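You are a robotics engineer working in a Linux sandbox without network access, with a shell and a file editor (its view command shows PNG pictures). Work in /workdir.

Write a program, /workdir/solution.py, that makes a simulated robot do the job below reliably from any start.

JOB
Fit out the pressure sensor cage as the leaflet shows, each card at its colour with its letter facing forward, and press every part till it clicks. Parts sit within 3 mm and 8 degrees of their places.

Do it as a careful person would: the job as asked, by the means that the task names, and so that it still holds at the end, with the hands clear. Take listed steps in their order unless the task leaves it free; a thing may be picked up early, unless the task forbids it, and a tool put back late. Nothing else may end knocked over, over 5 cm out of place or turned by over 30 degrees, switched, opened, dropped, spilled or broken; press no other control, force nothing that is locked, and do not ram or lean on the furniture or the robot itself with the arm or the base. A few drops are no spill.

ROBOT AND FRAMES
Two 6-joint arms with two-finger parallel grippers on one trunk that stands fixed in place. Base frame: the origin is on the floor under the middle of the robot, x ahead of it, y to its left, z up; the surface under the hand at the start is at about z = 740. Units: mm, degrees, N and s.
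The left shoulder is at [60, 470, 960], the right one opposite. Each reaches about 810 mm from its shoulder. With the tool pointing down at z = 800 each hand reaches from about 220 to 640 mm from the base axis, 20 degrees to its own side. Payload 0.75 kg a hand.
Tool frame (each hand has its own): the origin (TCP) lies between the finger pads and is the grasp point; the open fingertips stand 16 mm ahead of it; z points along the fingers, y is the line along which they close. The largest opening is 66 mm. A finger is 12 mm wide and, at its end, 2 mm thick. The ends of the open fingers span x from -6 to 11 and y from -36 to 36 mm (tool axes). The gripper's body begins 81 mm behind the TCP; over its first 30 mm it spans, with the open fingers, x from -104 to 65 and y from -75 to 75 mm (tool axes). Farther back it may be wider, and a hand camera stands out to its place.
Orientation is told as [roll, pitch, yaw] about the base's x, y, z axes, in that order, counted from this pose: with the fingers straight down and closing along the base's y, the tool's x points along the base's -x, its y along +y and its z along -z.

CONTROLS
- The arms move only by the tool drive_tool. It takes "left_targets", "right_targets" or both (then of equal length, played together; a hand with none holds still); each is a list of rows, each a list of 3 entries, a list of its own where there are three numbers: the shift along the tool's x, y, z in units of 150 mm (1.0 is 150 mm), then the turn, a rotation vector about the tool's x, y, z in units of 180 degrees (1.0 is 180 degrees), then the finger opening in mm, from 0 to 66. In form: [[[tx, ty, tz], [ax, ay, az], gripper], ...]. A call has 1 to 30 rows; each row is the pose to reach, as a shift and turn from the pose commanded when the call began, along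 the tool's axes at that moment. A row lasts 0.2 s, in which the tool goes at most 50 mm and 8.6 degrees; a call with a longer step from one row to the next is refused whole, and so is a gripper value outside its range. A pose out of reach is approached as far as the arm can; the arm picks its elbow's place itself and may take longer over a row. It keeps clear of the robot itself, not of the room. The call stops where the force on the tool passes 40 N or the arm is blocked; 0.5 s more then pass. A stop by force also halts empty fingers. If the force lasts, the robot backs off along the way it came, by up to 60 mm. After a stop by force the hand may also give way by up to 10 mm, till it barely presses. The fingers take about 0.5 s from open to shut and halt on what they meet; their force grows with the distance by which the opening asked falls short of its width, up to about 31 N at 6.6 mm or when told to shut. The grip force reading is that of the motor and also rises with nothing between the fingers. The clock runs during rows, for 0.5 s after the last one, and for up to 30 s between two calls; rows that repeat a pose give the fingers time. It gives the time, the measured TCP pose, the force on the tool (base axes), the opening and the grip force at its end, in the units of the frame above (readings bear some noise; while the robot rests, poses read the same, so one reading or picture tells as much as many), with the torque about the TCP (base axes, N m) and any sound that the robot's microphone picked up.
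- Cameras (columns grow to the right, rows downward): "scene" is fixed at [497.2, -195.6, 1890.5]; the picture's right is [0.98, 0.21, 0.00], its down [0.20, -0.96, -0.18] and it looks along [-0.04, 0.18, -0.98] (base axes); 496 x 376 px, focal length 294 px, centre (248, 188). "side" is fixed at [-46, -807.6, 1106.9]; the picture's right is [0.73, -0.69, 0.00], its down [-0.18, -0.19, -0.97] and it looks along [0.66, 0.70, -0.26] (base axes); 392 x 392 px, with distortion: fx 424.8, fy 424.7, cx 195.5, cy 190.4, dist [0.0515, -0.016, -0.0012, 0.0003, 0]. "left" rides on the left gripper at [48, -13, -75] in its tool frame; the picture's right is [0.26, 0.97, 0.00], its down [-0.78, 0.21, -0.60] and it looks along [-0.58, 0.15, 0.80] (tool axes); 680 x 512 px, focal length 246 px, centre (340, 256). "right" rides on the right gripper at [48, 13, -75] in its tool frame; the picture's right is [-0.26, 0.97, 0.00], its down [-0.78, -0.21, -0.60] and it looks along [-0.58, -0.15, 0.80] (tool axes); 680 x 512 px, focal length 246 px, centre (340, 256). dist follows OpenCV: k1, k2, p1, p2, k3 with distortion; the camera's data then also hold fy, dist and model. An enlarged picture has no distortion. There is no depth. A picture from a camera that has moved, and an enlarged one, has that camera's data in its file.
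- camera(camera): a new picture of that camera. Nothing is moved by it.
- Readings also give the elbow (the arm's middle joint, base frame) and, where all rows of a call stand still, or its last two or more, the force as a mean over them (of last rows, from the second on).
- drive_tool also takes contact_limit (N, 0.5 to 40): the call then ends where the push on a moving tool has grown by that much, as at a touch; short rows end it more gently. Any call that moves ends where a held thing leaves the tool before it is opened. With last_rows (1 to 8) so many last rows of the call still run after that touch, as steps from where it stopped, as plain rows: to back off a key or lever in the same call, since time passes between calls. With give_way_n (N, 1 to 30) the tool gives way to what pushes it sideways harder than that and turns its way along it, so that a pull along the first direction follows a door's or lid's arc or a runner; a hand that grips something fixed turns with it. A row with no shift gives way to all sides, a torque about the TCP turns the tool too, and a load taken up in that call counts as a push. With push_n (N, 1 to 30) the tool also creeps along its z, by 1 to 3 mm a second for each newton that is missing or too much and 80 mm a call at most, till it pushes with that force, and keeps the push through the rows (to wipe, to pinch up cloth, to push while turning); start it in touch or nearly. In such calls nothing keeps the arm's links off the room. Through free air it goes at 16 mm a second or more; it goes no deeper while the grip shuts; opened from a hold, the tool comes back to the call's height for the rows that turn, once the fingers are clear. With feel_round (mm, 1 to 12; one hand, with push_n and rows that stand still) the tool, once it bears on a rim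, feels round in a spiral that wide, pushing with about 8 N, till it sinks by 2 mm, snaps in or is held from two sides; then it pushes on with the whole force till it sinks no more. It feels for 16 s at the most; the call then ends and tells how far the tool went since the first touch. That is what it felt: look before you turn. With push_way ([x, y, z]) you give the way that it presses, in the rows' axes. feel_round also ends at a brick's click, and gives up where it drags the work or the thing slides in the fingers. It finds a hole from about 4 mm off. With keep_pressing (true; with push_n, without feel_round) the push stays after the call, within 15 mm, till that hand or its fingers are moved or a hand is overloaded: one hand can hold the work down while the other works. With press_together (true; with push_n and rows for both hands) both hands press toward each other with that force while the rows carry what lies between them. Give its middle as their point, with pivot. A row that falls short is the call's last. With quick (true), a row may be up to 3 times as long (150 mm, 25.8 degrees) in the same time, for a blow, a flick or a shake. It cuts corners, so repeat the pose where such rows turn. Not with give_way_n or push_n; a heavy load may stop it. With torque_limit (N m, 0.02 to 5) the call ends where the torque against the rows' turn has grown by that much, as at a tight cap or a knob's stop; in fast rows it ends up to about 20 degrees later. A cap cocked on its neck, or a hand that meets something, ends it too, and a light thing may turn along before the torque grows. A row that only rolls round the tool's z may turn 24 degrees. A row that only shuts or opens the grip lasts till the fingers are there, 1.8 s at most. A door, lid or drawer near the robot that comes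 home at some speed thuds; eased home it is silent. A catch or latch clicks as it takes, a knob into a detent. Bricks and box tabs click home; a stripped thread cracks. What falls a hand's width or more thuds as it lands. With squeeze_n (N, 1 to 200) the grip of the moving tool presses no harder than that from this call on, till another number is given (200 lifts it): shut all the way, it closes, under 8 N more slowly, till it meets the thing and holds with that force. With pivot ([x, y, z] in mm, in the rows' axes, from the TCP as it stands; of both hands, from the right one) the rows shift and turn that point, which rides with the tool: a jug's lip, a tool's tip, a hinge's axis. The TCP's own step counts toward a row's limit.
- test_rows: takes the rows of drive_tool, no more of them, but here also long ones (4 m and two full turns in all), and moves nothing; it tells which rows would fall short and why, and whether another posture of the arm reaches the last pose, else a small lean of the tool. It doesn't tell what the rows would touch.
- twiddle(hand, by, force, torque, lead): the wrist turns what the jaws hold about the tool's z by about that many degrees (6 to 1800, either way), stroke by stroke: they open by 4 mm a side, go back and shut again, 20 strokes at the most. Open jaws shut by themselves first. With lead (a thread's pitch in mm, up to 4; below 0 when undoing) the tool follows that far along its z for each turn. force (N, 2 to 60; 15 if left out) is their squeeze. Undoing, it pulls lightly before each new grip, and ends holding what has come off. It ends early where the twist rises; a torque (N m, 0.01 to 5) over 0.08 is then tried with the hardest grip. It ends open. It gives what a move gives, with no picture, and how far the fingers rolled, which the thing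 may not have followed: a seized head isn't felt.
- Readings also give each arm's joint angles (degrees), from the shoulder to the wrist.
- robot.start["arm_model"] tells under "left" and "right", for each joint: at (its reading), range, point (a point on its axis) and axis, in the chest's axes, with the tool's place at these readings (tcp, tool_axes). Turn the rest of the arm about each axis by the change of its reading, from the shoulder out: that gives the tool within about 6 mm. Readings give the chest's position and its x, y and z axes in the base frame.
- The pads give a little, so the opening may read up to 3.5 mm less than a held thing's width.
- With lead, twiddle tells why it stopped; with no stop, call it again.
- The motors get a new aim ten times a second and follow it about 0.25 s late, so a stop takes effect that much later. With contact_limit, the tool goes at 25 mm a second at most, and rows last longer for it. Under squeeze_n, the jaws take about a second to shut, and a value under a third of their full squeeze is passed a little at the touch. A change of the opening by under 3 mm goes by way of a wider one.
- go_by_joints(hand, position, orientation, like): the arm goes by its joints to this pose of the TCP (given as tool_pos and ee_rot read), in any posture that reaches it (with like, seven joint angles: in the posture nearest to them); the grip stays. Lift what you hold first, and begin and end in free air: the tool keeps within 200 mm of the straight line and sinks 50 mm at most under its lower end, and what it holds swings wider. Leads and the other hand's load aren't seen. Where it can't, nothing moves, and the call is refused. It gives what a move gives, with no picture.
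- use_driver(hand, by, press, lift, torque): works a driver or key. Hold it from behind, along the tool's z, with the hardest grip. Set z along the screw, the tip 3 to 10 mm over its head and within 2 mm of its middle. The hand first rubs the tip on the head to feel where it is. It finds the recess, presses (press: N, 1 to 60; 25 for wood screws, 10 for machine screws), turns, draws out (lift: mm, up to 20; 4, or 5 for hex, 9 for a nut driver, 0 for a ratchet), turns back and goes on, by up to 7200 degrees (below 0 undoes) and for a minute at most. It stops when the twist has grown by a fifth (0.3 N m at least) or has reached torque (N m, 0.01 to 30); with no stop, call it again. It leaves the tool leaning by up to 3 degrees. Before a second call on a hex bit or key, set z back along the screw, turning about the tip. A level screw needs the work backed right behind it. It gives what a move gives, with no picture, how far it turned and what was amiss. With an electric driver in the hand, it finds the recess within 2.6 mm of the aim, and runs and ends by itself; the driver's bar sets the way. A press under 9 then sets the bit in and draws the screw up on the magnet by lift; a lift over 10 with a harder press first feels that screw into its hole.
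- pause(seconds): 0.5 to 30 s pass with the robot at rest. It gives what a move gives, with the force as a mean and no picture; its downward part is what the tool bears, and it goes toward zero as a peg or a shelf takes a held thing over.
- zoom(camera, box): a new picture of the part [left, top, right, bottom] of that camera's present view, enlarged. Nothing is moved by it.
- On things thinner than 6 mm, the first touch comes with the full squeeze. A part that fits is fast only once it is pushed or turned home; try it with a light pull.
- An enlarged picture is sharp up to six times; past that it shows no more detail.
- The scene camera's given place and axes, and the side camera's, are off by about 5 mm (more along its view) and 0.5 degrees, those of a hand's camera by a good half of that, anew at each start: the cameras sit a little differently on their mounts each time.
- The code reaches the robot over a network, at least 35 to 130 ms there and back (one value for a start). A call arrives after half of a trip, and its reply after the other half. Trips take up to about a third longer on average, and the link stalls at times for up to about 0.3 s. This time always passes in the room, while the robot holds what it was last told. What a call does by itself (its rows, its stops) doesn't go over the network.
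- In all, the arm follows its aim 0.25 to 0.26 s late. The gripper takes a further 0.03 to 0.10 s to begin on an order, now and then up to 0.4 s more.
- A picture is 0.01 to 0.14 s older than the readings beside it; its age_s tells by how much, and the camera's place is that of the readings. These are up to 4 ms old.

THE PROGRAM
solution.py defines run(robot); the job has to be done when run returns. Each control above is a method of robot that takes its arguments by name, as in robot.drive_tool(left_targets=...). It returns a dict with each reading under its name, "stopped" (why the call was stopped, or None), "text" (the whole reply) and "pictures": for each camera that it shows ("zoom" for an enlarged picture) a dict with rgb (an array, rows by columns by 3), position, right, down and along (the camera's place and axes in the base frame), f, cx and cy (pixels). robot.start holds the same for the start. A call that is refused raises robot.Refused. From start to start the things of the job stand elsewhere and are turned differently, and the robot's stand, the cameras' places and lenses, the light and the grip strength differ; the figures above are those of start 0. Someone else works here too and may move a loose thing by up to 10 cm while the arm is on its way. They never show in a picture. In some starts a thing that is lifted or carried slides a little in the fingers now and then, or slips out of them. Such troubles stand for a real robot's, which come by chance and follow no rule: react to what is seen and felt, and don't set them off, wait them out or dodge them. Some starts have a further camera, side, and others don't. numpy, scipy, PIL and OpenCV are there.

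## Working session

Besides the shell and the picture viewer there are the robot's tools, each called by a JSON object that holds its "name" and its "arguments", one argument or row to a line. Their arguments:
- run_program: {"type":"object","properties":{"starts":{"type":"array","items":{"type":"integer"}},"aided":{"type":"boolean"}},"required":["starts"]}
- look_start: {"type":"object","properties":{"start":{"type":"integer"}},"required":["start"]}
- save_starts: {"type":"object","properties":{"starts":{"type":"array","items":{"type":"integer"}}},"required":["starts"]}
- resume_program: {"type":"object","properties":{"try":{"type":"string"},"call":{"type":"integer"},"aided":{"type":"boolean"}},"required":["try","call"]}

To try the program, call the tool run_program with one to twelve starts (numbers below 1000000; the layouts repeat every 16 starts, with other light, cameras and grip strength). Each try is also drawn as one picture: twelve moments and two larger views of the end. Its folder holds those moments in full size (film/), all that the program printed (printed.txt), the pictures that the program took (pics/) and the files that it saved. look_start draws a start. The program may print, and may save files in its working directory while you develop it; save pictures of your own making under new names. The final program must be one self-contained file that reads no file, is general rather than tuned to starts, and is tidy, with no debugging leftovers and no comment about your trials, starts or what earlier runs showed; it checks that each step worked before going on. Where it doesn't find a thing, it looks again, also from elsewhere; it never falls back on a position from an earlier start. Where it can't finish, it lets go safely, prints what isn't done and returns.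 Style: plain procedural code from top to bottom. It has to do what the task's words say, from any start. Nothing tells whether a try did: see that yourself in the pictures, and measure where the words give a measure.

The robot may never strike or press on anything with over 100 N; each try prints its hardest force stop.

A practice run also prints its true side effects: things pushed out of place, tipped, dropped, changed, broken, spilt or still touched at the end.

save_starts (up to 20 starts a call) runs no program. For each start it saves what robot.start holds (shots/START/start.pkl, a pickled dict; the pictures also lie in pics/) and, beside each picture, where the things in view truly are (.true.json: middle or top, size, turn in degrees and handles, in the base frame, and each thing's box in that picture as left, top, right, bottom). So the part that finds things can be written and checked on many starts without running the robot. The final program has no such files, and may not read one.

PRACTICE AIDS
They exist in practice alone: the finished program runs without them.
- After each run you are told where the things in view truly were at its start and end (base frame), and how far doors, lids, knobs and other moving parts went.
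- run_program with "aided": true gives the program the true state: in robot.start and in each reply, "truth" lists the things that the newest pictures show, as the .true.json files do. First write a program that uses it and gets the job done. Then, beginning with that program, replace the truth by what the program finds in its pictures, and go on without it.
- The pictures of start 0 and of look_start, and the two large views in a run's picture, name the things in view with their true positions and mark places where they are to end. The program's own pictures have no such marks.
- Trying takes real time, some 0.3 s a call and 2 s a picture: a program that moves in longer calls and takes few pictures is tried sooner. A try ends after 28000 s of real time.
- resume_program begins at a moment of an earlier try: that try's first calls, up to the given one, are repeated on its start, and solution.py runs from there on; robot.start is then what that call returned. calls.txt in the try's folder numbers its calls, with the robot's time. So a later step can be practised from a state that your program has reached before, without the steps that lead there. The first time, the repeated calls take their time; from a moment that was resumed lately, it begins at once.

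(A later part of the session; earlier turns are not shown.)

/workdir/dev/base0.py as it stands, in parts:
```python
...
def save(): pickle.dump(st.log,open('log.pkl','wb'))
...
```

```bash
cd /workdir; cat src/90_*.py; cat src/60_*.py
```

```text
# ---------------------------------------------------------------- the job


def set_up(robot):
    bot.robot, bot.reading = robot, robot.start
    bot.arms = [new_arm(name, robot.start) for name in ("left", "right")]
    bot.cage, bot.parts = new_thing("cage", cage_model(), "grey"), new_parts()
    bot.boards = [new_thing("parts board", board_model(side), "board", side=side) for side in (1, -1)]
    bot.things, bot.bar = [bot.cage] + bot.boards + bot.parts, bot.parts[len(SLOT_Y)]
    bot.clicks, bot.pops, bot.doubt, bot.vain_looks, bot.failed_grips = 0, 0, False, [], []
    bot.leaflet = bot.home = bot.work = None


def learn_arm(arm, board):
    """Finds how the hand's camera is mounted and how the arm errs; tells whether that worked."""
    if bot.cage.pose is None:
        search(bot.cage)
    if bot.cage.pose is None:
        raise Trouble("the cage is not to be found")
    bot.home = bot.cage.pose if bot.home is None else bot.home
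    make_way_for(arm)
    if arm.mount is MOUNT[arm.name] and not measure_mount(arm, bot.robot.start["pictures"][arm.name]):
        measure_mount(arm, ask("camera", camera=arm.name)["pictures"][arm.name])
    if calibrate(arm, board):
        return True
    put(bot.cage, None)
    put(board, None)
    return False


def choose_work_place():
    survey()
    locate(bot.cage)
    bot.work = flat_pose(338, np.clip(0.7 * bot.cage.pose[1, 3], -45, 45), TABLE)
    return True


def free_hands():
    for arm in bot.arms:
        free_hand(arm)
    make_way_for(None)
    return True


def persist(step, *arguments, tries=12):
    """Repeats the step till it tells that it is done, freeing the hands after any trouble."""
    for _ in range(tries):
        try:
            for arm in bot.arms:
                free_hand(arm)
            if step(*arguments):
                return True
        except Trouble as trouble:
            print(f"Trouble: {trouble}.")
    return False


def run(robot):
    set_up(robot)
    ready = (all(persist(learn_arm, arm, board, tries=4) for arm, board in zip(bot.arms, bot.boards))
             and persist(choose_work_place, tries=3) and persist(draw_cage_near, tries=20))
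    for part in bot.parts:
        ready = ready and persist(advance, part)
        secure()
    back = bot.work is None or persist(push_cage_back)
    secure()
    persist(free_hands, tries=3)
    undone = [f"the {part.name} is not fitted" for part in bot.parts if not part.seated]
    if bot.doubt:
        undone.append("a fitted part was heard to come loose")
    if not back:
        undone.append("the cage is not back where it stood")
    print("Not done: " + "; ".join(undone) + "." if undone else "All parts are fitted and have clicked.")


# ---------------------------------------------------------------- looking with a hand

ERROR_SPREAD = np.r_[[2.0] * 6, [5] * 3, [0.5] * 3, [3] * 3, [1] * 3]
BEST_VIEW = unit((-0.27, 0, 0.96))  # from a hand's camera, just past the fingertips


def middle_of(thing, T=None):
    return apply(thing.pose if T is None else T, thing.model["bounds"].mean(0))


def corners_of(thing):
    return apply(thing.pose, thing.model["corners"])


def put(thing, T, sure=True):
    """Notes a thing's pose (None where it is unknown); seated parts go with the cage."""
    thing.pose, thing.sure = T, sure and T is not None
    if T is not None:
        thing.last = middle_of(thing)
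    for part in bot.parts if thing is bot.cage else ():
        if part.seated:
            part.pose = None if T is None else T @ part.seat


def zoom_on(camera, lens, points, margin):
    """An enlarged view of the points (base frame) and of margin mm round them."""
    seen = apply(inv(lens["pose"]), points)
    pixels = lens["size"] / 2 + lens["f"] * seen[:, :2] / np.maximum(seen[:, 2:], 20)
    border = margin * lens["f"] / max(np.median(seen[:, 2]), 20)
    low, high = np.clip([pixels.min(0) - border, pixels.max(0) + border], 0, lens["size"])
    half = lens["size"] * np.clip(np.max((high - low) / lens["size"]), 1 / 6, 1) / 2
    centre = np.clip((low + high) / 2, half, lens["size"] - half)
    box = [int(round(edge)) for edge in np.r_[centre - half, centre + half]]
    reply = ask("camera", camera=camera) if half[0] > 0.45 * lens["size"][0] else ask("zoom", camera=camera, box=box)
    return {**make_view(reply["pictures"].get("zoom") or reply["pictures"][camera]), "pose": lens["pose"], "covers": []}


def hand_view(arm, points, margin):
    view = zoom_on(arm.name, {**LENS, "pose": tool_pose(arm) @ arm.mount}, points, margin)
    view["covers"] = [(finger_model(round(gap_of(arm))), inv(arm.mount))]
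    return view


def covers_of(view, thing, T):
    """What may hide the thing at T in the view, as models with their poses in the camera's frame."""
    size = norm(np.ptp(thing.model["bounds"], axis=0)) / 2
    near = [t for t in bot.things if t is not thing and t.pose is not None
            and distances(t.model, apply(inv(t.pose), [middle_of(thing, T)]))[0] < size + 110]
    return view["covers"] + [(t.model, inv(view["pose"]) @ t.pose) for t in near]


def spread_of(R, shifts, turns):
    """The covariance of a pose with these deviations along and about the axes that R takes it to."""
    both = np.kron(np.eye(2), R[:3, :3])
    return both.T @ np.diag(np.r_[shifts, turns] ** 2) @ both


def refine(view, thing, T, reach, height, lean):
    """Fits the thing from the pose T, whose height (mm) and lean (degrees) are known that well.

    A fit that sinks a part into the table counts for nothing.
    """
    start, spread = inv(view["pose"]) @ T, spread_of(T, (15, 15, height), (lean, lean, 10))
    fit = fit_pose(view, thing.model, start, start, spread, reach, covers_of(view, thing, T))
    fit.pose = view["pose"] @ fit.pose
    if not thing.big and apply(fit.pose, thing.model["corners"])[:, 2].min() < TABLE - 9:
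        fit.share, fit.evidence = 0.0, -np.inf
    return fit


def fit_resting(view, thing, guesses, span, height=2.0, lean=0.7):
    """Fits a thing that rests like one of the guesses, up to span mm from it."""
    grain = np.clip(span / 25, 0.7, 2.5)
    found = search_pose(view, thing.model, guesses, span, covers_of(view, thing, guesses[0]), grain)
    return refine(view, thing, (found + guesses)[0], 2.5 * grain + 1.5, height, lean)


def turned(thing, T, yaws):
    """The pose turned about the upright through the thing's middle."""
    middle = middle_of(thing, T)
    return [flat_pose(*middle, yaw) @ pose(-middle) @ T for yaw in yaws]


def measure_mount(arm, picture):
    """Finds how the camera sits on the hand from the open fingertips in its picture."""
    view, given = make_view(picture), inv(MOUNT[arm.name])
    spread = np.diag([2.5, 2.5, 3, 0.2, 0.2, 0.2]) ** 2
    starts = [given @ pose(d) for d in product(range(-9, 10, 3), range(-9, 10, 3), range(-8, 9, 4))]
    fit = max((fit_pose(view, tip_model(), T, given, spread, 2.5) for T in starts), key=lambda fit: fit.share)
    if fit.share > 0.8:
        arm.mount = inv(fit.pose)
    return fit.share > 0.8


def adjoint(T):
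    """Takes a small shift and turn from the frame T to the frame that T is given in."""
    R = T[:3, :3]
    return np.block([[R, np.radians(np.cross(T[:3, 3], R.T).T)], [np.zeros((3, 3)), R]])


def add_sight(arm, thing, T, information):
    """Notes where a big flat thing stood in the hand's picture, and corrects the arm's error by all such notes.

    Gives the worst disagreement among them, in standard deviations.
    """
    seen = inv(tool_pose(arm)) @ T
    covariance = adjoint(seen) @ inv(information + 1e-5 * np.eye(6)) @ adjoint(seen).T + np.diag([0.6] * 3 + [0.15] * 3) ** 2
    arm.sights.append((read_joints(arm), seen, np.linalg.cholesky(inv(covariance)).T, thing.stay))
    stays = list({id(sight[3]): sight[3] for sight in arm.sights}.values())

    def residuals(x):
        places = {id(stay): place for stay, place in zip(stays, x[18:].reshape(-1, 3))}
        misses = [x[:18] / ERROR_SPREAD] + [(places[id(stay)] - stay.place) / stay.doubt for stay in stays]
        for q, seen, whiten, stay in arm.sights:
            x0, y0, yaw = places[id(stay)]
            misses.append(whiten @ to_six(inv(true_tool(arm, q, x[:18])) @ flat_pose(x0, y0, TABLE, yaw) @ inv(seen)))
        return np.concatenate(misses)

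    rough = least_squares(residuals, np.concatenate([arm.error] + [stay.place for stay in stays]), method="lm")
    solution = least_squares(residuals, rough.x, loss="soft_l1", f_scale=2, max_nfev=10)
    arm.error = solution.x[:18]
    put(thing, tool_pose(arm) @ seen)
    return np.abs(solution.fun[18:]).max()


def new_stay(thing, doubt):
    """Begins a time in which the thing stands still, at a place known to within the doubt (mm)."""
    thing.stay = SimpleNamespace(place=np.r_[thing.pose[:2, 3], yaw_of(thing.pose)], doubt=doubt * np.array([1, 1, 0.15]))


def level(T):
    return flat_pose(*T[:2, 3], TABLE, yaw_of(T))


def tilted(heading, tilt, roll):
    """Tool axes: leaning by the tilt toward the heading, with the camera turned by the roll from behind."""
    return about(2, heading) @ about(1, -tilt) @ about(2, roll) @ DOWN


def heading_to(arm, point):
    return np.degrees(np.arctan2(*(point - arm.shoulder)[1::-1]))


def viewpoint(arm, point, distance, tilt, roll):
    """A tool pose whose camera has the point in good view, leaning more where the arm is too short."""
    for lean in range(tilt, 60, 5):
        R = tilted(heading_to(arm, point), lean, roll * np.sign(arm.shoulder[1]))
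        T = pose(point - R @ (arm.mount[:3, 3] + distance * BEST_VIEW), R)
        if span_of(arm, T) < SPAN - 8:
            break
    T[1, 3] = min(T[1, 3], WALL - 140)
    T = within_reach(arm, T)
    cramped = distance < 400 and room_for(apply(T, carried_points(arm, 66))) < 25
    return viewpoint(arm, point, distance + 30, tilt, roll) if cramped else T


def calibrate(arm, board):
    """Learns the arm's error by looking at its board and at the cage in several postures; tells whether the looks agree."""
    arm.sights, arm.error, misfit = [], np.zeros(18), np.inf
    board = bot.cage if board.pose is None else board
    for thing, distance, tilt, roll in ((board, 370, 5, 0), (board, 330, 25, -60), (board, 330, 15, 75),
                                        (bot.cage, 300, 15, 110), (bot.cage, 270, 10, 45), (bot.cage, 300, 35, -20)):
        travel(arm, viewpoint(arm, thing.pose[:3, 3], distance, tilt, roll))
        margin, span, height, lean = (20, 25, 5, 1.5) if len(arm.sights) > 2 else (45, 50, 15, 4)
        view = hand_view(arm, corners_of(thing), margin)
        guesses = turned(thing, level(thing.pose), (0, -3, 3, -6, 6))
        fit = fit_resting(view, thing, guesses, span, height, lean)
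        if fit.share > 0.6:
            misfit = add_sight(arm, thing, fit.pose, fit.information)
    return len(arm.sights) > 4 and misfit < 5
```

View /workdir/runs/041_start162/film.png

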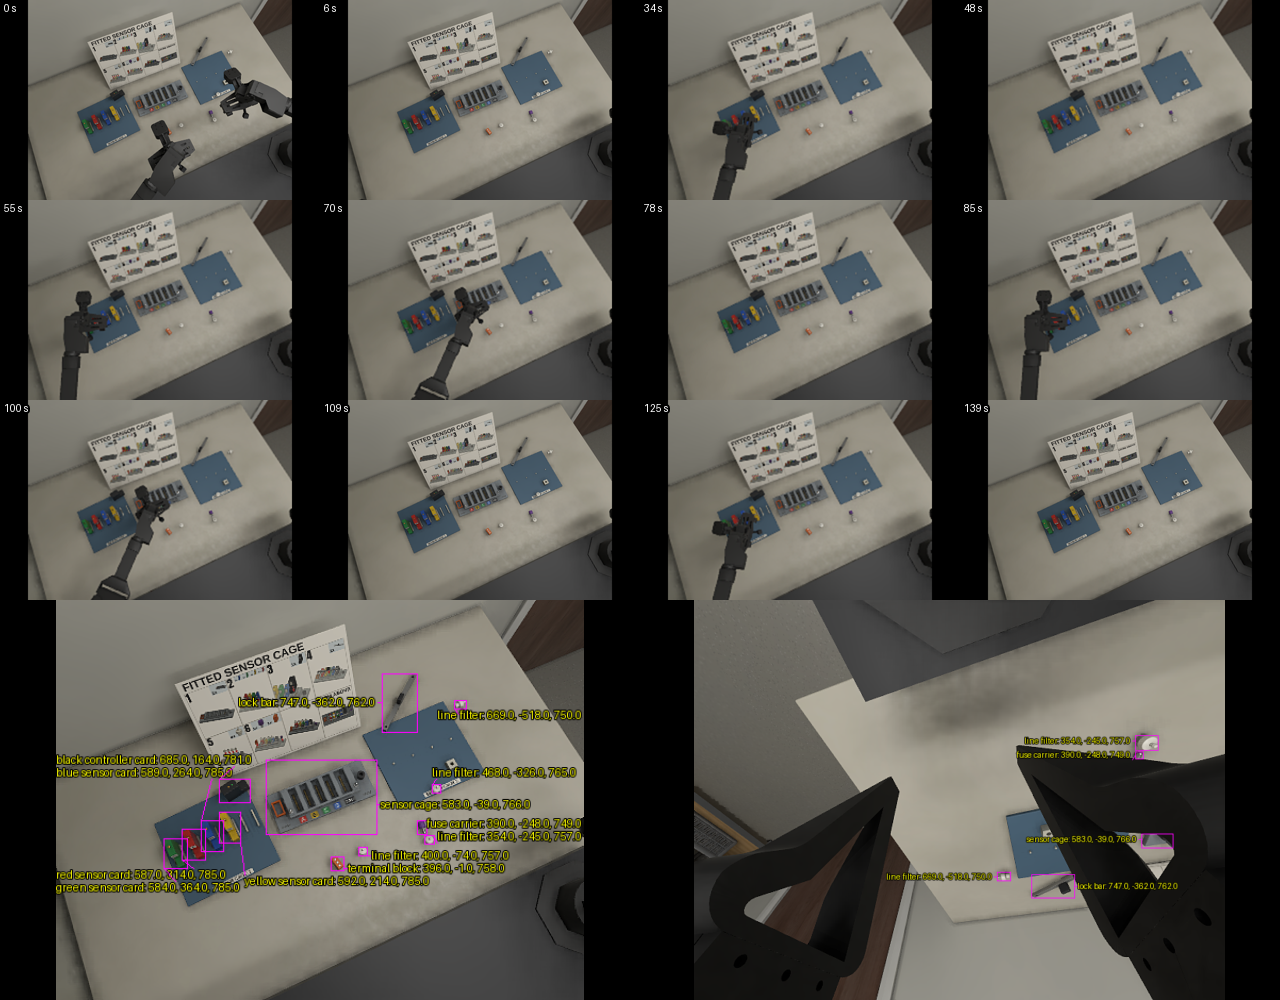

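```bash
cd /workdir; cat dev/logs.py; cat src/65_*.py
```

```text
import pickle,time,os,traceback
np.set_printoptions(precision=2,suppress=True,linewidth=200)
def plog(*a): print(f"{bot.reading['time_s']:6.1f}",*a,file=open('log.txt','a'))
DEV=SimpleNamespace(view=None,fit=None,rim=None,n=0,real=time.time())
_ask=ask
def ask(control,**kw):
    r=_ask(control,**kw)
    extra=[l for l in r['text'].split('\n') if l.startswith(('heard','stopped')) or 'out of reach' in l]
    if extra: plog('  !',control,*[e[:110] for e in extra])
    return r
_drive=drive
def drive(arm,aims,free=True,**kw):
    a0,q0=arm.aim,read_joints(arm)
    try: return _drive(arm,aims,free,**kw)
    finally:
        pickle.dump((arm.name,a0,q0,np.array(aims),arm.aim,read_joints(arm),sensed(arm,'wrist_force'),free,arm.held is not None,__import__('sys')._getframe(1).f_code.co_name),open('joints.pkl','ab'))
        q=read_joints(arm); more=''
        if DEV.rim is not None and arm.held is not None:
            m=miss_of(arm,DEV.rim,arm.hold[:3,3]); r=unit((DEV.rim[:3,3]-arm.shoulder)*(1,1,0))
            more=f'miss {np.array([m@r,m@np.cross(Z,r),m[2],turn_of(tool_pose(arm)@inv(DEV.rim))[2]])}'
        import sys
        f=sys._getframe(1); names=[]
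        while f and len(names)<2: names.append(f.f_code.co_name); f=f.f_back
        plog('    .',arm.name[0],'/'.join(names),len(aims),tool_pose(arm)[:3,3].round(1),'F',sensed(arm,'wrist_force'),'w',gap_of(arm),more,*(['sag',(arm.aim-q-arm.slack).round(1)] if free and names[1] in('travel','back_off') else []))
def note(*a):
    try: _note(*a)
    except Exception as e: plog('LOGERR',repr(e))
def _note(kind,thing,T,share,was):
    view=DEV.view; d=np.r_[T[:3,3]-was[:3,3],turn_of(T@inv(was))]
    pickle.dump(dict(kind=kind,name=thing.name,rgb=view['rgb'].astype(np.uint8),f=view['f'],c=view['c'],cam=view['pose'],T=T,was=was,t=bot.reading['time_s'],
        covers=[(None,P) for m,P in view['covers']],things={t.name:t.pose for t in bot.things}),open(f'note{DEV.n:03d}.pkl','wb'))
    plog(f'#{DEV.n}',kind,thing.name,f'share {share:.2f} moved',d.round(1),'at',T[:3,3].round(1),'up',T[2,2].round(2)); DEV.n+=1
_hand_view=hand_view
def hand_view(*a): DEV.view=_hand_view(*a); return DEV.view
_fit_pose=fit_pose
def fit_pose(*a,**k): r=_fit_pose(*a,**k); DEV.shares.append(r.share); DEV.fits.append(r); return r
DEV.fits=[]
DEV.shares=[]
_look_at=look_at
def look_at(arm,thing,span=12,view=None):
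    was=thing.pose; DEV.fits=[]; ok=_look_at(arm,thing,span,view); DEV.view=view or DEV.view; fit=likeliest(DEV.fits)
    note('look' if len(DEV.fits)==1 else f'look({DEV.fits[0].share:.2f})',thing,fit.pose,fit.share,was); return ok
_look_at_held=look_at_held
def look_at_held(arm,view=None):
    was=tool_pose(arm)@arm.hold; DEV.shares=[]; ok=_look_at_held(arm,view); DEV.view=view or DEV.view
    note('held' if DEV.shares[0]>.8 else f'held({DEV.shares[0]:.2f})',arm.held,tool_pose(arm)@arm.hold,max(DEV.shares),was); return ok
_recognise=recognise
def recognise(view,thing,spot,span):
    r=_recognise(view,thing,spot,span)
    if __import__('sys')._getframe(1).f_code.co_name=='inspect': note('inspect',thing,r.pose,r.share,r.pose if thing.pose is None else thing.pose)
    elif r.share>.45: plog('    . find',thing.name,f'{r.share:.2f}',r.pose[:3,3].round(),round(r.pose[2,2],1))
    DEV.fits=[]
    return r
_recognise_fallen=recognise_fallen
def recognise_fallen(view,thing,spot,span):
    r=_recognise_fallen(view,thing,spot,span); DEV.view=view; note('fallen',thing,r.pose,r.share,r.pose if thing.pose is None else thing.pose); DEV.fits=[]; return r
_inspect=inspect
def inspect(thing,spot):
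    _inspect(thing,spot); plog('  INSPECTED',thing.name,None if thing.pose is None else (middle_of(thing).round(),thing.pose[2,:3].round(2)))
_find_things=find_things
def find_things(view):
    gone=[t for t in bot.things if t.pose is None]; _find_things(view); DEV.n+=1
    pickle.dump(dict(view={**view,'rgb':view['rgb'].astype(np.uint8),'covers':[(None,P) for m,P in view['covers']]},gone=[t.name for t in gone],things=[(t.name,t.pose,t.seated) for t in bot.things],
        reading={k:v for k,v in bot.reading.items() if k!='pictures'}),open(f'find{DEV.n-1:03d}.pkl','wb'))
    plog(f'#{DEV.n-1} FIND','hand' if view['covers'] else 'scene',*[f'{t.name[:6]}:{None if t.pose is None else middle_of(t).round().astype(int)}' for t in gone])
_add_sight=add_sight
def add_sight(arm,thing,T,information):
    note('sight',thing,T,DEV.fits[-1].share,thing.pose)
    r=_add_sight(arm,thing,T,information); plog('    . sight',arm.name,thing.name,np.round(r,1)); DEV.misfit=r
    pickle.dump(dict(sights=arm.sights,shoulder=arm.shoulder,links=arm.links,mount=arm.mount,error=arm.error),open(f'sights_{arm.name}.pkl','wb')); return r
_calibrate=calibrate
def calibrate(arm,board): r=_calibrate(arm,board); plog('calib',arm.name,r,len(arm.sights),round(DEV.misfit,1),arm.error[:6]); return r
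_plan_step=plan_step
def plan_step(part,goal,barred=None):
    t=time.time(); s=_plan_step(part,goal,barred)
    plog('==',part.name,'None' if s is None else f'{s.arm.name} cost {s.cost:.0f} final {s.final} w {s.width} tilts {angle_between(s.start[:3,2],-Z):.0f} {angle_between(s.end[:3,2],-Z):.0f} to {s.end[:2,3].round()}',f'({time.time()-t:.0f}s, real {time.time()-DEV.real:.0f})'); return s
_enter=enter
def enter(arm,rim,reach):
    DEV.rim=rim; DEV.rub=''; r=_enter(arm,rim,reach); m=miss_of(arm,rim,arm.hold[:3,3]); d=unit((rim[:3,3]-arm.shoulder)*(1,1,0))
    plog('  TRY',arm.held.name[:6],'IN' if r else '--',DEV.rub,np.array([m@d,m@np.cross(Z,d),m[2]]).round(1)); return r
_rub=rub
def rub(*a): DEV.rub='rub'; return _rub(*a)
_finish_seat=finish_seat
def finish_seat(arm): part=arm.held; DEV.rim=None; _finish_seat(arm); plog('SEATED' if part.seated else 'NOT SEATED',part.name)
_thumb=thumb
def thumb(part,f): n=bot.clicks; _thumb(part,f); plog('THUMB',part.name,f,bot.clicks-n); return True
_drag=drag
def drag(part): a=part.last; plog('DRAG',part.name); _drag(part); plog('DRAGGED',(part.last-a).round())
_measure_mount=measure_mount
def measure_mount(arm,pic): r=_measure_mount(arm,pic); plog('mount',arm.name,r,(arm.mount-MOUNT[arm.name])[:3,3]); return r
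_lift_out=lift_out
def lift_out(*a): plog('  LIFT OUT'); _lift_out(*a)
_learn_sag=learn_sag
def learn_sag(arm):
    a=arm.aim; _learn_sag(arm)
    if np.abs(a-arm.aim).max()>.05: plog('    . RESYNC',arm.name,(a-arm.aim).round(2))
_Trouble=Trouble
class Trouble(_Trouble):
    def __init__(s,m): DEV.rim=None; plog('TROUBLE',m); super().__init__(m)
_pcb=push_cage_back
def push_cage_back():
    r=_pcb(); c=bot.cage.pose
    plog('CAGE',r,bot.cage.sure,None if c is None else ((c-bot.home)[:2,3].round(),round(yaw_of(c)))); return r


# ---------------------------------------------------------------- finding things on the table

CELL = 2.0
PLAN = np.dstack([*np.mgrid[190:880:CELL, -660:660:CELL], np.full((345, 660), TABLE + 15)])  # a grid over the table


def scene_view():
    """The scene camera's picture at four times its size, sharp where it shows the table."""
    picture = ask("camera", camera="scene")["pictures"]["scene"]
    axes = Rotation.from_matrix(np.transpose([picture[key] for key in ("right", "down", "along")])).as_matrix()
    camera, (height, width) = pose(picture["position"], axes), picture["rgb"].shape[:2]
    rgb = cv2.resize(picture["rgb"], None, fx=4, fy=4, interpolation=cv2.INTER_CUBIC)
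    tiles = project(make_view(picture), apply(inv(camera), PLAN[15:-25, 30:-30])) * 4 // (width, height)
    for i, j in np.unique(np.clip(tiles, 0, 3).reshape(-1, 2), axis=0).astype(int).tolist():
        box = [i * width // 4, j * height // 4, (i + 1) * width // 4, (j + 1) * height // 4]
        tile = ask("zoom", camera="scene", box=box)["pictures"]["zoom"]["rgb"]
        rgb[j * height:(j + 1) * height, i * width:(i + 1) * width] = cv2.resize(tile, (width, height))
    return {**make_view({"rgb": rgb, **{key: 4 * picture[key] for key in ("f", "cx", "cy")}}), "pose": camera, "covers": []}


def cropped(view, point, radius):
    """The piece of the view within so many mm of the point."""
    seen = apply(inv(view["pose"]), point)
    half = radius * view["f"] / max(seen[2], 30)
    size = view["rgb"].shape[1::-1]
    low = np.clip(project(view, seen) - half, 0, np.subtract(size, 16)).astype(int)
    high = np.clip(project(view, seen) + half, low + 16, size).astype(int)
    return {**view, "rgb": view["rgb"][low[1]:high[1], low[0]:high[0]], "c": view["c"] - low}


def seen_from_above(view):
    """The logarithms of the view's colours on the table's grid, with the table (and what isn't shown) at grey 140."""
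    pixels = project(view, apply(inv(view["pose"]), PLAN)).astype(np.float32)
    plan = cv2.remap(view["rgb"], pixels, None, cv2.INTER_LINEAR, borderMode=cv2.BORDER_REPLICATE)
    shown = np.all((pixels > 0) & (pixels < view["rgb"].shape[1::-1]), axis=2)
    bare = shown.copy()
    for thing in [bot.cage] + bot.boards:
        if thing.pose is not None:
            bare &= ~shadow_of(view, corners_of(thing))
    table = np.median(plan[bare], axis=0) if bare.sum() > 100 else 140
    return np.log(25 + np.where(shown[..., None], plan * 140 / table, 140)).astype(np.float32)


def shadow_of(view, points):
    """The cells of the grid that a body with these corners covers in the view."""
    eye = view["pose"][:3, 3]
    cells = (eye + (points - eye) * (PLAN[0, 0, 2] - eye[2]) / np.minimum(points[:, 2:] - eye[2], -20) - PLAN[0, 0]) / CELL
    mask = np.zeros(PLAN.shape[:2], np.uint8)
    return cv2.fillConvexPoly(mask, cv2.convexHull(cells[:, 1::-1].round().astype(np.int32)), 1) > 0


def busyness(plan):
    """Near 1 where the plan has edges."""
    return np.minimum(cv2.morphologyEx(plan.mean(2), cv2.MORPH_GRADIENT, np.ones((3, 3))) / 0.3, 1)


def leaflet_cells(plan):
    """The leaflet is the light sheet at the busiest stretch of its width at the back of the table."""
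    x, y = PLAN[..., 0], PLAN[..., 1]
    middle = y[0, np.convolve(busyness(plan)[x[:, 0] > 790].mean(0), np.ones(int(450 / CELL)), "same").argmax()]
    aside = np.abs(y - middle) - 0.2 * (x - 735)
    core, around = (x > 750) & (aside < 150), (x > 690) & (aside < 290)
    brightness = cv2.medianBlur(plan.mean(2), 3)
    light = brightness > (np.percentile(brightness[core], 70) + np.median(brightness[around & (aside > 240)])) / 2
    pieces = cv2.connectedComponents(cv2.morphologyEx(np.uint8(light & around), cv2.MORPH_CLOSE, np.ones((3, 3))))[1]
    sheet = core | np.isin(pieces, pieces[core & light])
    hull = cv2.fillConvexPoly(np.zeros(x.shape, np.uint8), cv2.convexHull(np.argwhere(sheet)[:, ::-1]), 1)
    return cv2.dilate(hull, np.ones((7, 7))) > 0


def unexplained(view, thing):
    """For each cell of the grid: 0 where it shows what could be taken for the thing, little where that is likely."""
    free = 1.0 - bot.leaflet

    def dim(T, xs, ys, zs, left):
        free[shadow_of(view, apply(T, list(product(xs, ys, zs))))] *= left

    for other in [bot.cage] + bot.parts:
        if other.pose is not None:
            landing = (other is bot.cage or other.seated) and other.colour != thing.colour and not thing.big
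            free[shadow_of(view, corners_of(other))] *= 0.7 * landing
    patches = [(colour, -44, y) for colour, y in SLOT_Y.items()] + [("orange", SLOT_X, SOCKET_Y), ("black", SLOT_X, -SOCKET_Y)]
    for colour, x, y in patches if bot.cage.pose is not None else ():
        dim(bot.cage.pose, (x - 16, x + 16), (y - 16, y + 16), (PLATE_TOP, SOCKET_TOP), 0.2 if colour == thing.colour else 1)
    for board in (b for b in bot.boards if b.pose is not None):
        dim(board.pose, (-118, -103), (-57, 57), [BOARD_TOP], 0.3)
        dim(board.pose, (-78, -52), (-68, -42), (BOARD_TOP, 26), 0.3 if board.side < 0 else 1)
    for arm in bot.arms if not view["covers"] else ():
        free[shadow_of(view, apply(tool_pose(arm), np.vstack([hand_points(66), hand_points(66) - 120 * Z])))] = 0
    for point, colour in bot.vain_looks:
        dim(pose(point), (-16, 16), (-16, 16), [0], 0.3 if colour == thing.colour else 1)
    return free


def likely_spots(plan, free, thing):
    """Where the plan has patches of the thing's colour: (likeness, point) pairs, the best first."""
    wanted = np.log(np.add(SHADE[thing.colour], 25))
    lighter = plan.mean(2) - wanted.mean()
    tint, wanted = plan - plan.mean(2, keepdims=True), wanted - wanted.mean()
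    if norm(wanted) > 0.2:
        paler = np.log(norm(tint, axis=2) / norm(wanted) + 0.01)
        like = np.exp(-(angle_between(tint, wanted) / 20) ** 2 - (paler / 0.75) ** 2 - (lighter / 0.7) ** 2)
    else:
        like = np.exp(-(norm(tint - wanted, axis=2) / 0.22) ** 2 - (lighter / 0.5) ** 2)
    if thing is bot.cage:
        like *= 2 * busyness(plan)
    elif thing.colour == "white":
        small, *large = (cv2.morphologyEx(lighter.astype(np.float32), cv2.MORPH_OPEN, np.ones(shape))
                         for shape in ((3, 3), (15, 15), (25, 1), (1, 25)))
        like *= np.clip((small - np.max(large, axis=0) - 0.03) / 0.15, 0, 1)
    if not thing.big:  # what runs far along the table is its edge
        like = np.maximum(like - np.percentile(like * free, 75, axis=0), 0)
    sides = np.sort(np.ptp(thing.model["bounds"], axis=0)) / CELL
    size = 1.3 * sides[1] if thing.big else sides[:2].mean()
    like = cv2.GaussianBlur(like * free, (0, 0), 0.3 * size)
    peaks = np.argwhere((like == cv2.dilate(like, np.ones((int(1.3 * size),) * 2))) & (like > 0.1))
    spots = [(like[i, j], PLAN[i, j]) for i, j in peaks if PLAN[i, j, 1] * thing.side >= 0]
    return sorted(spots, key=lambda pair: -pair[0])[:10]


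def floor_at(point):
    """The height of the table or the board at the point."""
    boards = [board for board in bot.boards if board.pose is not None]
    return TABLE + BOARD_TOP * any(np.all(np.abs(apply(inv(b.pose), point)[:2]) < (121, 131)) for b in boards)


def yaw_step(thing):
    return np.clip(400 / thing.model["radius"], 3, 15)


def recognise(view, thing, spot, span):
    """Fits the thing near the spot in each way that it can rest; gives the likeliest fit."""
    big, eye = thing.big, view["pose"][:3, 3]
    view = cropped(view, spot, span + 1.3 * thing.model["radius"] + 10)
    fits = []
    for rest in thing.rests:
        middle, upright = middle_of(thing, rest), rest[2, 2] > 0.9
        height = (TABLE if big else floor_at(spot)) + middle[2]
        T = pose(eye + (spot - eye) * (height - eye[2]) / (spot[2] - eye[2]) - middle) @ rest
        sweep = 90 if big else 360 / len(thing.turns) if abs(rest[2, 2]) > 0.9 else 360
        for yaws in np.array_split(np.arange(-sweep / 2, sweep / 2, yaw_step(thing)), 1 + (sweep > 180)):
            fit = fit_resting(view, thing, turned(thing, T, yaws), span, 3, 0.4 if big else 2)
            fit.evidence -= 0 if upright else 0.1 * abs(fit.evidence)
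            fits.append(fit)
    if thing.pose is not None:
        fits.append(fit_resting(view, thing, [thing.pose], span, 3, 0.4 if big else 2))
        fits[-1].evidence += 4
    return likeliest(fits)


def ground_behind(view, spot, thing):
    """The point that the view shows at the spot if the thing is left out: on the table or on another thing."""
    eye = view["pose"][:3, 3]
    ray = [spot + (eye - spot) * (z - spot[2]) / (eye[2] - spot[2]) for z in TABLE + np.arange(120, -1, -4)]
    return next(point for point in ray if room_for(point[None], [thing]) < 4)


def recognise_fallen(view, thing, spot, span):
    """Fits the thing near the spot in any attitude, as it may lean on other things; gives the likeliest fit."""
    eye, ground, model = view["pose"][:3, 3], ground_behind(view, spot, thing), thing.model
    if len(thing.turns) > 2:
        leans, step = [turn(angle * Y) for angle in range(0, 181, 15)], 15
    else:
        leans = [turn(Y * np.degrees(np.arccos(1 - (k + 0.5) / 45))) @ turn(Z * 137.5 * k) for k in range(90)]
        step = max(1.5 * yaw_step(thing), 8)
    guesses = []
    for R in leans:
        T = pose(R=R) @ pose(-model["bounds"].mean(0))
        height = min(-apply(T, model["corners"])[:, 2].min() - 4, 40)
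        guesses += turned(thing, pose(ground + (eye - ground) * height / (eye - ground)[2]) @ T, np.arange(0, 360, step))
    view, grain = cropped(view, ground, span + 1.3 * model["radius"] + 10), np.clip(model["radius"] / 25, 1.2, 3)
    fits = [refine(view, thing, T, 3.5 * grain, 15, 12) for T in search_pose(view, model, guesses, span, (), grain)[:60]]
    fits = sorted(fits, key=lambda fit: -fit.evidence)[:8]
    return likeliest(refine(view, thing, fit.pose, reach, 10, 8) for fit in fits for reach in (2 * grain, 4 * grain))


def find_things(view):
    """Gives a pose to each missing thing that the view shows well enough, and hints for where to look closer."""
    plan = seen_from_above(view)
    if bot.leaflet is None:
        bot.leaflet = leaflet_cells(plan)
    missing = [t for t in bot.things if t.pose is None and not t.seated and not any(t is arm.held for arm in bot.arms)]
    missing.sort(key=lambda thing: thing.colour == "white")
    for _, group in groupby(missing, key=lambda thing: id(thing.model)):
        group, found = list(group), []
        thing = group[0]
        span = 70 if thing.big else 0.3 * min(thing.model["radius"], 70) + 4
        spots = likely_spots(plan, unexplained(view, thing), thing)
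        grounds = [ground_behind(view, spot, thing) for _, spot in spots]
        for like, spot in spots:
            on_cage = bot.cage.pose is not None and distances(bot.cage.model, apply(inv(bot.cage.pose), [spot]))[0] < 3
            if not on_cage and (len(found) < len(group) or like ** 0.3 > found[len(group) - 1][0]):
                fit = recognise(view, thing, spot, span)
                if fit.share * like ** 0.3 > 0.45:
                    found = sorted(found + [(fit.share * like ** 0.3, fit.pose)], key=lambda pair: -pair[0])
                    found = [a for k, a in enumerate(found)
                             if all(norm(middle_of(thing, a[1]) - middle_of(thing, b[1])) > 17 for b in found[:k])]
        for thing in group:
            ranks = [like / (1 + norm(spot - thing.last) / 250) for like, spot in spots]
            thing.hints = [grounds[k] + 10 * Z for k in np.argsort(ranks)[::-1][:2]]
        for thing, (_, T) in zip(group, found):
            put(thing, level(T) if thing.big else T, sure=False)
            if thing.big:
                new_stay(thing, 25 if view["covers"] else 3)


def survey():
    """Brings all poses up to date from the scene camera."""
    make_way_for(None)
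    view = scene_view()
    for thing in bot.things:
        if thing.pose is not None and not thing.seated:
            piece = cropped(view, middle_of(thing), thing.model["radius"] + 25)
            if fit_resting(piece, thing, [thing.pose], 12).share < 0.5:
                put(thing, None)
    find_things(view)


def go_and_view(point, distance, roll):
    """Takes the nearer empty hand to where it sees the point, and gives that arm."""
    arm = min(bot.arms, key=lambda arm: (arm.held is not None, norm(point - arm.shoulder)))
    make_way_for(arm)
    travel(arm, viewpoint(arm, point, distance, 5, roll), 66)
    return arm


def inspect(thing, spot):
    """Sees from close by exactly where and how the thing lies; where one look leaves doubt, two have to agree."""
    views, fits = [], []
    for roll in (0, 120):
        arm = go_and_view(spot, 300 if thing.big else 230, roll)
        views.append(hand_view(arm, [spot], norm(np.ptp(thing.model["bounds"], axis=0)) / 2 + 30))
        fits.append(recognise(views[-1], thing, spot, 25))
        if fits[-1].share > (0.65 if thing.big else 0.82):
            return put(thing, fits[-1].pose)
    fits += [] if thing.big else [recognise_fallen(view, thing, spot, 35) for view in views]
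    pairs = [[refine(view, thing, fit.pose, 4, 3, 2) for view in views] for fit in fits]
    one, other = max(pairs, key=lambda pair: pair[0].evidence + pair[1].evidence)
    apart = norm(middle_of(thing, one.pose) - middle_of(thing, other.pose))
    if min(one.share, other.share) > 0.5 and one.share + other.share > 1.25 and apart < 6:
        return put(thing, likeliest([one, other]).pose)
    bot.vain_looks += [] if thing.big else [(spot, thing.colour)]
    put(thing, None)


def search(thing):
    """Looks for a missing thing with the scene camera, then with the hands, outward from where it last was."""
    last, spots = thing.last, [np.array([x, y, TABLE]) for x in (290, 470, 650) for y in (-480, -250, 0, 250, 480)]
    spots = sorted(spots, key=lambda spot: norm(spot - last))
    for spot, roll in [(None, 0), (last, 0), (last, 120)] + [(spot, 0) for spot in spots]:
        if spot is None:
            survey()
        else:
            find_things(hand_view(go_and_view(spot, 330, roll), [spot], 400 if thing.big else 140))
        for hint in thing.hints if thing.pose is None else [thing.last]:
            if not thing.sure and not thing.big:
                inspect(thing, hint)
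        if thing.pose is not None:
            return
        thing.last = last


def locate(thing):
    """Makes sure of a thing's pose."""
    for _ in range(4):
        if thing.pose is None:
            search(thing)
        if thing.pose is None:
            break
        if not thing.sure:
            inspect(thing, thing.last)
        if thing.sure:
            return
    raise Trouble(f"the {thing.name} is not to be found")
```

```bash
cd /workdir; cat dev/build.sh; dev/build.sh dev/logs.py; wc -l solution.py
```

```text
#!/bin/bash
# usage: dev/build.sh [extra files...]  -> solution.py = src/* + extras
cd /workdir
cat src/[0-9]*.py "$@" > solution.py
python -m py_compile solution.py && wc -l solution.py
2225 solution.py
2225 solution.py
```

{"name": "run_program", "arguments": {
  "starts": [162]
}}

```text
start 162: the program ran to its end; ended at 888 s after 567 calls; force stops 0; side effects: none; picture: runs/042_start162/film.png
truly, at the start (base frame, mm): sensor cage middle [583.0, -39.0, 766.0], turned -91.0 degrees; red sensor card middle [587.0, 314.0, 785.0], turned -87.0 degrees; yellow sensor card middle [592.0, 214.0, 785.0], turned -87.0 degrees; green sensor card middle [584.0, 364.0, 785.0], turned -87.0 degrees; blue sensor card middle [589.0, 264.0, 785.0], turned -87.0 degrees; black controller card middle [685.0, 164.0, 781.0], turned 11.0 degrees; lock bar middle [747.0, -362.0, 762.0], turned -52.0 degrees; line filter middle [400.0, -74.0, 757.0], turned -91.0 degrees; line filter middle [468.0, -326.0, 765.0], turned -89.0 degrees; line filter middle [354.0, -245.0, 757.0], turned 1.0 degrees; line filter middle [669.0, -518.0, 750.0], turned 1.0 degrees; terminal block middle [396.0, -1.0, 758.0], turned -77.0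 degrees; fuse carrier middle [390.0, -248.0, 749.0], turned -91.0 degrees; parts board middle [578.0, -350.0, 753.0], turned -90.0 degrees
truly, at the end (base frame, mm): sensor cage middle [590.0, -48.0, 766.0], turned -85.0 degrees; red sensor card middle [590.0, 21.0, 791.0], turned -85.0 degrees; yellow sensor card middle [592.0, -11.0, 791.0], turned -85.0 degrees; green sensor card middle [595.0, -44.0, 791.0], turned -85.0 degrees; blue sensor card middle [598.0, -77.0, 791.0], turned -85.0 degrees; black controller card middle [602.0, -113.0, 787.0], turned -85.0 degrees; lock bar middle [572.0, -50.0, 798.0], turned -85.0 degrees; line filter middle [610.0, -77.0, 837.0], turned -56.0 degrees; line filter middle [604.0, -11.0, 837.0], turned -42.0 degrees; line filter middle [601.0, 22.0, 837.0], turned 40.0 degrees; line filter middle [607.0, -43.0, 837.0], turned 133.0 degrees; terminal block middle [585.0, 72.0, 772.0], turned -85.0 degrees; fuse carrier middle [606.0, -167.0, 773.0], turned -1.0 degrees
All parts are fitted and have clicked.
```

```bash
cd /workdir; cp dev/solution_041.py solution.py; grep -v "^ *[0-9.]*     \. [lr] " runs/042_start162/log.txt | head -70 | cut -c1-220
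```

```text
   3.3     . RESYNC left [0.   0.   0.   0.14 0.   0.  ]
   5.7     . find cage 0.89 [589. -52. 730.] 1.0
   5.7     . find parts board 0.89 [587. 251. 734.] 1.0
   5.7     . find parts board 0.95 [ 582. -362.  736.] 1.0
   5.7     . find red card 0.88 [593. 300. 747.] 1.0
   5.7     . find yellow card 0.89 [598. 201. 747.] 1.0
   5.7     . find green card 0.88 [591. 350. 747.] 1.0
   5.7     . find blue card 0.89 [595. 250. 747.] 1.0
   5.7     . find blue card 0.89 [595. 250. 747.] 1.0
   5.7     . find black card 0.80 [690. 151. 747.] 1.0
   5.7     . find lock bar 0.98 [ 751. -376.  740.] 1.0
   5.7     . find terminal block 1.00 [402. -11. 740.] 1.0
   5.7     . find fuse carrier 0.89 [ 377. -255.  749.] 0.0
   5.7     . find filter of the red card 0.95 [ 358. -254.  740.] 1.0
   5.7     . find filter of the red card 0.76 [405. -85. 740.] 1.0
   5.7     . find filter of the red card 0.79 [ 671. -513.  750.] 0.0
   5.7     . find filter of the red card 0.92 [ 471. -335.  748.] 1.0
   5.7 #0 FIND scene cage:[589 -52 766] parts :[587 251 750] parts :[ 582 -362  753] red ca:[593 300 784] yellow:[597 201 784] green :[591 350 784] blue c:[595 250 784] black :[690 151 780] lock b:[ 752 -376  756] filter
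   5.7 mount left True [-1.32  2.76  1.77]
  22.7     . RESYNC left [0.   0.   0.   0.08 0.   0.  ]
  22.7 #1 sight parts board share 0.97 moved [-18.5  16.1  -2.8   0.1   2.   -0.4] at [568.6 266.8 737.2] up 1.0
  22.7     . sight left parts board 0.3
  26.0     . RESYNC left [ 0.    0.    0.    0.62  0.   -0.11]
  26.0 #2 sight parts board share 0.98 moved [ 1.7 -1.5  1.4 -0.4 -0.2  0.2] at [588.2 250.  741.3] up 1.0
  26.0     . sight left parts board 0.3
  31.9 #3 sight parts board share 0.99 moved [ 1.2  1.2 -0.1  0.   0.1  0.1] at [587.8 252.8 739.9] up 1.0
  31.9     . sight left parts board 0.4
  34.6 #4 sight cage share 0.94 moved [-5.3  1.9 -1.3  0.   0.6 -0.1] at [583.7 -50.5 738.7] up 1.0
  34.6     . sight left cage 0.8
  38.3 #5 sight cage share 0.92 moved [-0.6 -0.8 -0.2 -0.2  0.3 -0.1] at [586.9 -51.9 739.7] up 1.0
  38.3     . sight left cage 1.5
  42.2 #6 sight cage share 0.94 moved [ 0.8 -0.6  0.  -0.1 -0.1 -0.1] at [588.3 -52.2 739.8] up 1.0
  42.2     . sight left cage 1.4
  42.2 calib left True 6 1.4 [-0.6   0.71 -0.35  0.9  -2.21 -0.63]
  46.2     . RESYNC left [0.   0.   0.   0.   0.14 0.  ]
  46.2 mount right True [0.47 2.39 0.88]
  50.6 #7 sight parts board share 0.95 moved [ 2.  23.3  3.7  1.4 -1.6  1.9] at [ 584.1 -338.3  743.7] up 1.0
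  50.6     . sight right parts board 0.3
  53.9     . RESYNC right [ 0.    0.    0.   -0.05  0.    0.  ]
  53.9 #8 sight parts board share 0.96 moved [ 2.5 -6.1  2.  -1.  -0.9 -0.7] at [ 584.  -367.6  741.9] up 1.0
  53.9     . sight right parts board 0.4
  59.9 #9 sight parts board share 0.99 moved [-0.1 -1.6 -0.5 -0.  -0.3 -0. ] at [ 580.6 -363.1  739.7] up 1.0
  59.9     . sight right parts board 0.5
  62.6 #10 sight cage share 0.91 moved [1.7 1.2 0.9 0.2 0.  0.1] at [590.4 -50.3 740.8] up 1.0
  62.6     . sight right cage 0.6
  66.3     . RESYNC right [ 0.    0.    0.    0.   -0.11  0.  ]
  66.3 #11 sight cage share 0.89 moved [ 0.6  0.2 -0.2  0.3  0.   0.1] at [590.2 -51.1 739.9] up 1.0
  66.3     . sight right cage 0.7
  70.0 #12 sight cage share 0.88 moved [ 0.1  0.6  1.1 -0.1 -0.1 -0.1] at [590.  -50.5 740.9] up 1.0
  70.0     . sight right cage 0.8
  70.0 calib right True 6 0.8 [-0.53  0.78 -0.48 -1.4   2.16  1.25]
  73.7     . RESYNC right [ 0.    0.    0.   -0.08  0.    0.  ]
  73.7 #13 FIND scene
  80.2 #14 inspect filter of the blue card share 0.94 moved [ 1.9  2.2  0.5  1.  -0.7  1. ] at [406.6 -82.6 740.3] up 1.0
  80.2   INSPECTED filter of the blue card (array([406., -83., 757.]), array([0.01, 0.  , 1.  ]))
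  80.2 == filter of the blue card right cost 30 final False w 21.0 tilts 1 0 to [ 323. -298.] (1s, real 93)
  83.2 #15 look filter of the blue card share 0.94 moved [-0.3 -0.3  1.   0.1 -0.1  0.4] at [406.3 -82.9 741.3] up 1.0
  94.3 #16 held filter of the blue card share 0.96 moved [ 0.  -0.  -0.1  0.   0.1  0. ] at [ 322.8 -293.3  768.9] up 1.0
 101.0 #17 look filter of the blue card share 0.95 moved [-0.2  0.   1.6  0.2 -0.4  0.5] at [ 318.8 -301.5  741.6] up 1.0
 104.2 #18 inspect terminal block share 0.96 moved [ 2.3  2.2  1.  -0.3  0.6 -0.3] at [404.4  -9.2 740.7] up 1.0
 104.2   INSPECTED terminal block (array([404.,  -9., 759.]), array([-0.,  0.,  1.]))
 104.2 == terminal block left cost 34 final False w 16.0 tilts 10 10 to [346. 299.] (3s, real 126)
 115.5     . RESYNC left [ 0.    0.   -0.23  0.    0.    0.  ]
 115.5 #19 look terminal block share 1.00 moved [-1.8 -2.1 -0.9 -0.1  0.2 -0.2] at [402.6 -11.4 739.7] up 1.0
 127.2 #20 held terminal block share 0.95 moved [-1.4  0.6 -0.7 -0.2 -0.   0.1] at [349.3 294.9 770.5] up 1.0
 133.5 #21 look terminal block share 0.96 moved [ 0.5 -0.5  0.1  0.1  0.1 -0.8] at [342.5 302.1 740.1] up 1.0
 159.9     . RESYNC right [0.   0.   0.26 0.   0.   0.  ]
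 159.9 #22 look cage share 0.90 moved [-0.8 -0.6 -0.7 -0.1  0.1  0.1] at [588.7 -51.8 739.6] up 1.0
 161.4     . RESYNC right [ 0.    0.    0.36  0.   -0.21  0.  ]
 162.4     . RESYNC right [ 0.    0.    0.09  0.   -0.04  0.  ]
```

```bash
cd /workdir; grep -h "calib" runs/03[5-9]_*/log.txt runs/04*/log.txt | awk '{print $3,$4,$5,$6}' | sort | uniq -c | sort -k5 -n | tail -30; grep -l "calib.*False" runs/0[34]*/log.txt
```

```text
      1 right True 6 0.5
      3 right True 6 0.6
     10 right True 6 0.7
      1 left True 5 0.8
      1 right True 5 0.8
      9 right True 6 0.8
      3 left True 6 0.9
      3 right True 6 0.9
      3 left True 6 1.0
      7 right True 6 1.0
      2 right True 6 1.1
      5 left True 6 1.1
      3 left True 6 1.2
      1 left True 5 1.3
      7 left True 6 1.3
      1 right True 6 1.4
      4 left True 6 1.4
      6 left True 6 1.5
      2 left True 6 1.6
      1 left True 6 1.7
      1 left True 6 2.0
```

```bash
cd /workdir; ls runs/041_start162/pics | sed -n 1,200p | grep png | tr '\n' ' '; cat runs/041_start162/pics/020_zoom.json; echo; cat runs/041_start162/pics/000_left.json; echo; cat dev/replay.py; python - <<'E'
from PIL import Image
import glob
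fs=[f'runs/041_start162/pics/{n}' for n in ('000_left.png','020_zoom.png','022_zoom.png','025_zoom.png','027_zoom.png','030_zoom.png','032_zoom.png')]
fs+=['runs/042_start162/pics/000_left.png']
im=Image.new('RGB',(4*400,2*301))
for i,f in enumerate(fs):
    im.paste(Image.open(f).convert('RGB').resize((400,301)),(i%4*400,i//4*301))
im.save('dev/m.png')
E
```

```text
000_left.png 000_right.png 000_scene.png 000_side.png 004_scene.png 005_zoom.png 006_zoom.png 007_zoom.png 008_zoom.png 009_zoom.png 010_zoom.png 011_zoom.png 012_zoom.png 013_zoom.png 014_zoom.png 015_zoom.png 016_zoom.png 017_zoom.png 020_zoom.png 022_zoom.png 025_zoom.png 027_zoom.png 030_zoom.png 032_zoom.png 035_scene.png 036_zoom.png 037_zoom.png 038_zoom.png 039_zoom.png 040_zoom.png 041_zoom.png 042_zoom.png 043_zoom.png 044_zoom.png 045_zoom.png 046_zoom.png 047_zoom.png 048_zoom.png 051_zoom.png 053_zoom.png 056_zoom.png 058_zoom.png 061_zoom.png 063_zoom.png 066_scene.png 067_zoom.png 068_zoom.png 069_zoom.png 070_zoom.png 071_zoom.png 072_zoom.png 073_zoom.png 074_zoom.png 075_zoom.png 076_zoom.png 077_zoom.png 078_zoom.png 079_zoom.png 082_zoom.png 084_zoom.png 087_zoom.png 089_zoom.png 092_zoom.png 094_zoom.png 097_scene.png 098_zoom.png 099_zoom.png 100_zoom.png 101_zoom.png 102_zoom.png 103_zoom.png 104_zoom.png 105_zoom.png 106_zoom.png 107_zoom.png 108_zoom.png 109_zoom.png 110_zoom.png 113_zoom.png 115_zoom.png 118_zoom.png 120_zoom.png 122_zoom.png 125_zoom.png {"position": [465.4, 298.4, 1087.6], "right": [0.1297, 0.9913, -0.0224], "down": [0.7492, -0.0833, 0.6571], "along": [0.6495, -0.1021, -0.7535], "f": 458.5, "cx": 406.1, "cy": 476.6, "age_s": 0.025}
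{"position": [236.9, 50.4, 1143.3], "right": [-0.258, 0.966, 0.0212], "down": [0.7821, 0.1959, 0.5917], "along": [0.5673, 0.1692, -0.8059], "f": 246.3, "cx": 340.0, "cy": 256.0, "age_s": 0.033}
exec(open('dev/lib.py').read())
def load(run,n):
    """restores bot state and view of a note"""
    run=glob.glob(f'runs/{run}*')[0]; s=int(run.split('start')[1])%16
    set_up(SimpleNamespace(start=pickle.load(open(f'shots/{s}/start.pkl','rb'))))
    d=pickle.load(open(f'{run}/note{n:03d}.pkl','rb'))
    for t in bot.things: t.pose=d['things'].get(t.name)
    b=[t for t in bot.boards]
    truth=json.load(open(f'shots/{s}/pics/000_scene.true.json'))['things']
    for t in truth:
        if t['name']=='parts board': bot.boards[int(t['centre'][1]<0)].pose=flat_pose(*t['centre'][:2],TABLE,t['yaw']+90)
    thing=[t for t in bot.things if t.name==d['name']][0]
    view=dict(rgb=d['rgb'].astype(np.float32),f=d['f'],c=d['c'],pose=d['cam'],covers=[(finger_model(d.get('gap',66)),P) for _,P in d['covers'][:1]])
    return d,thing,view
```

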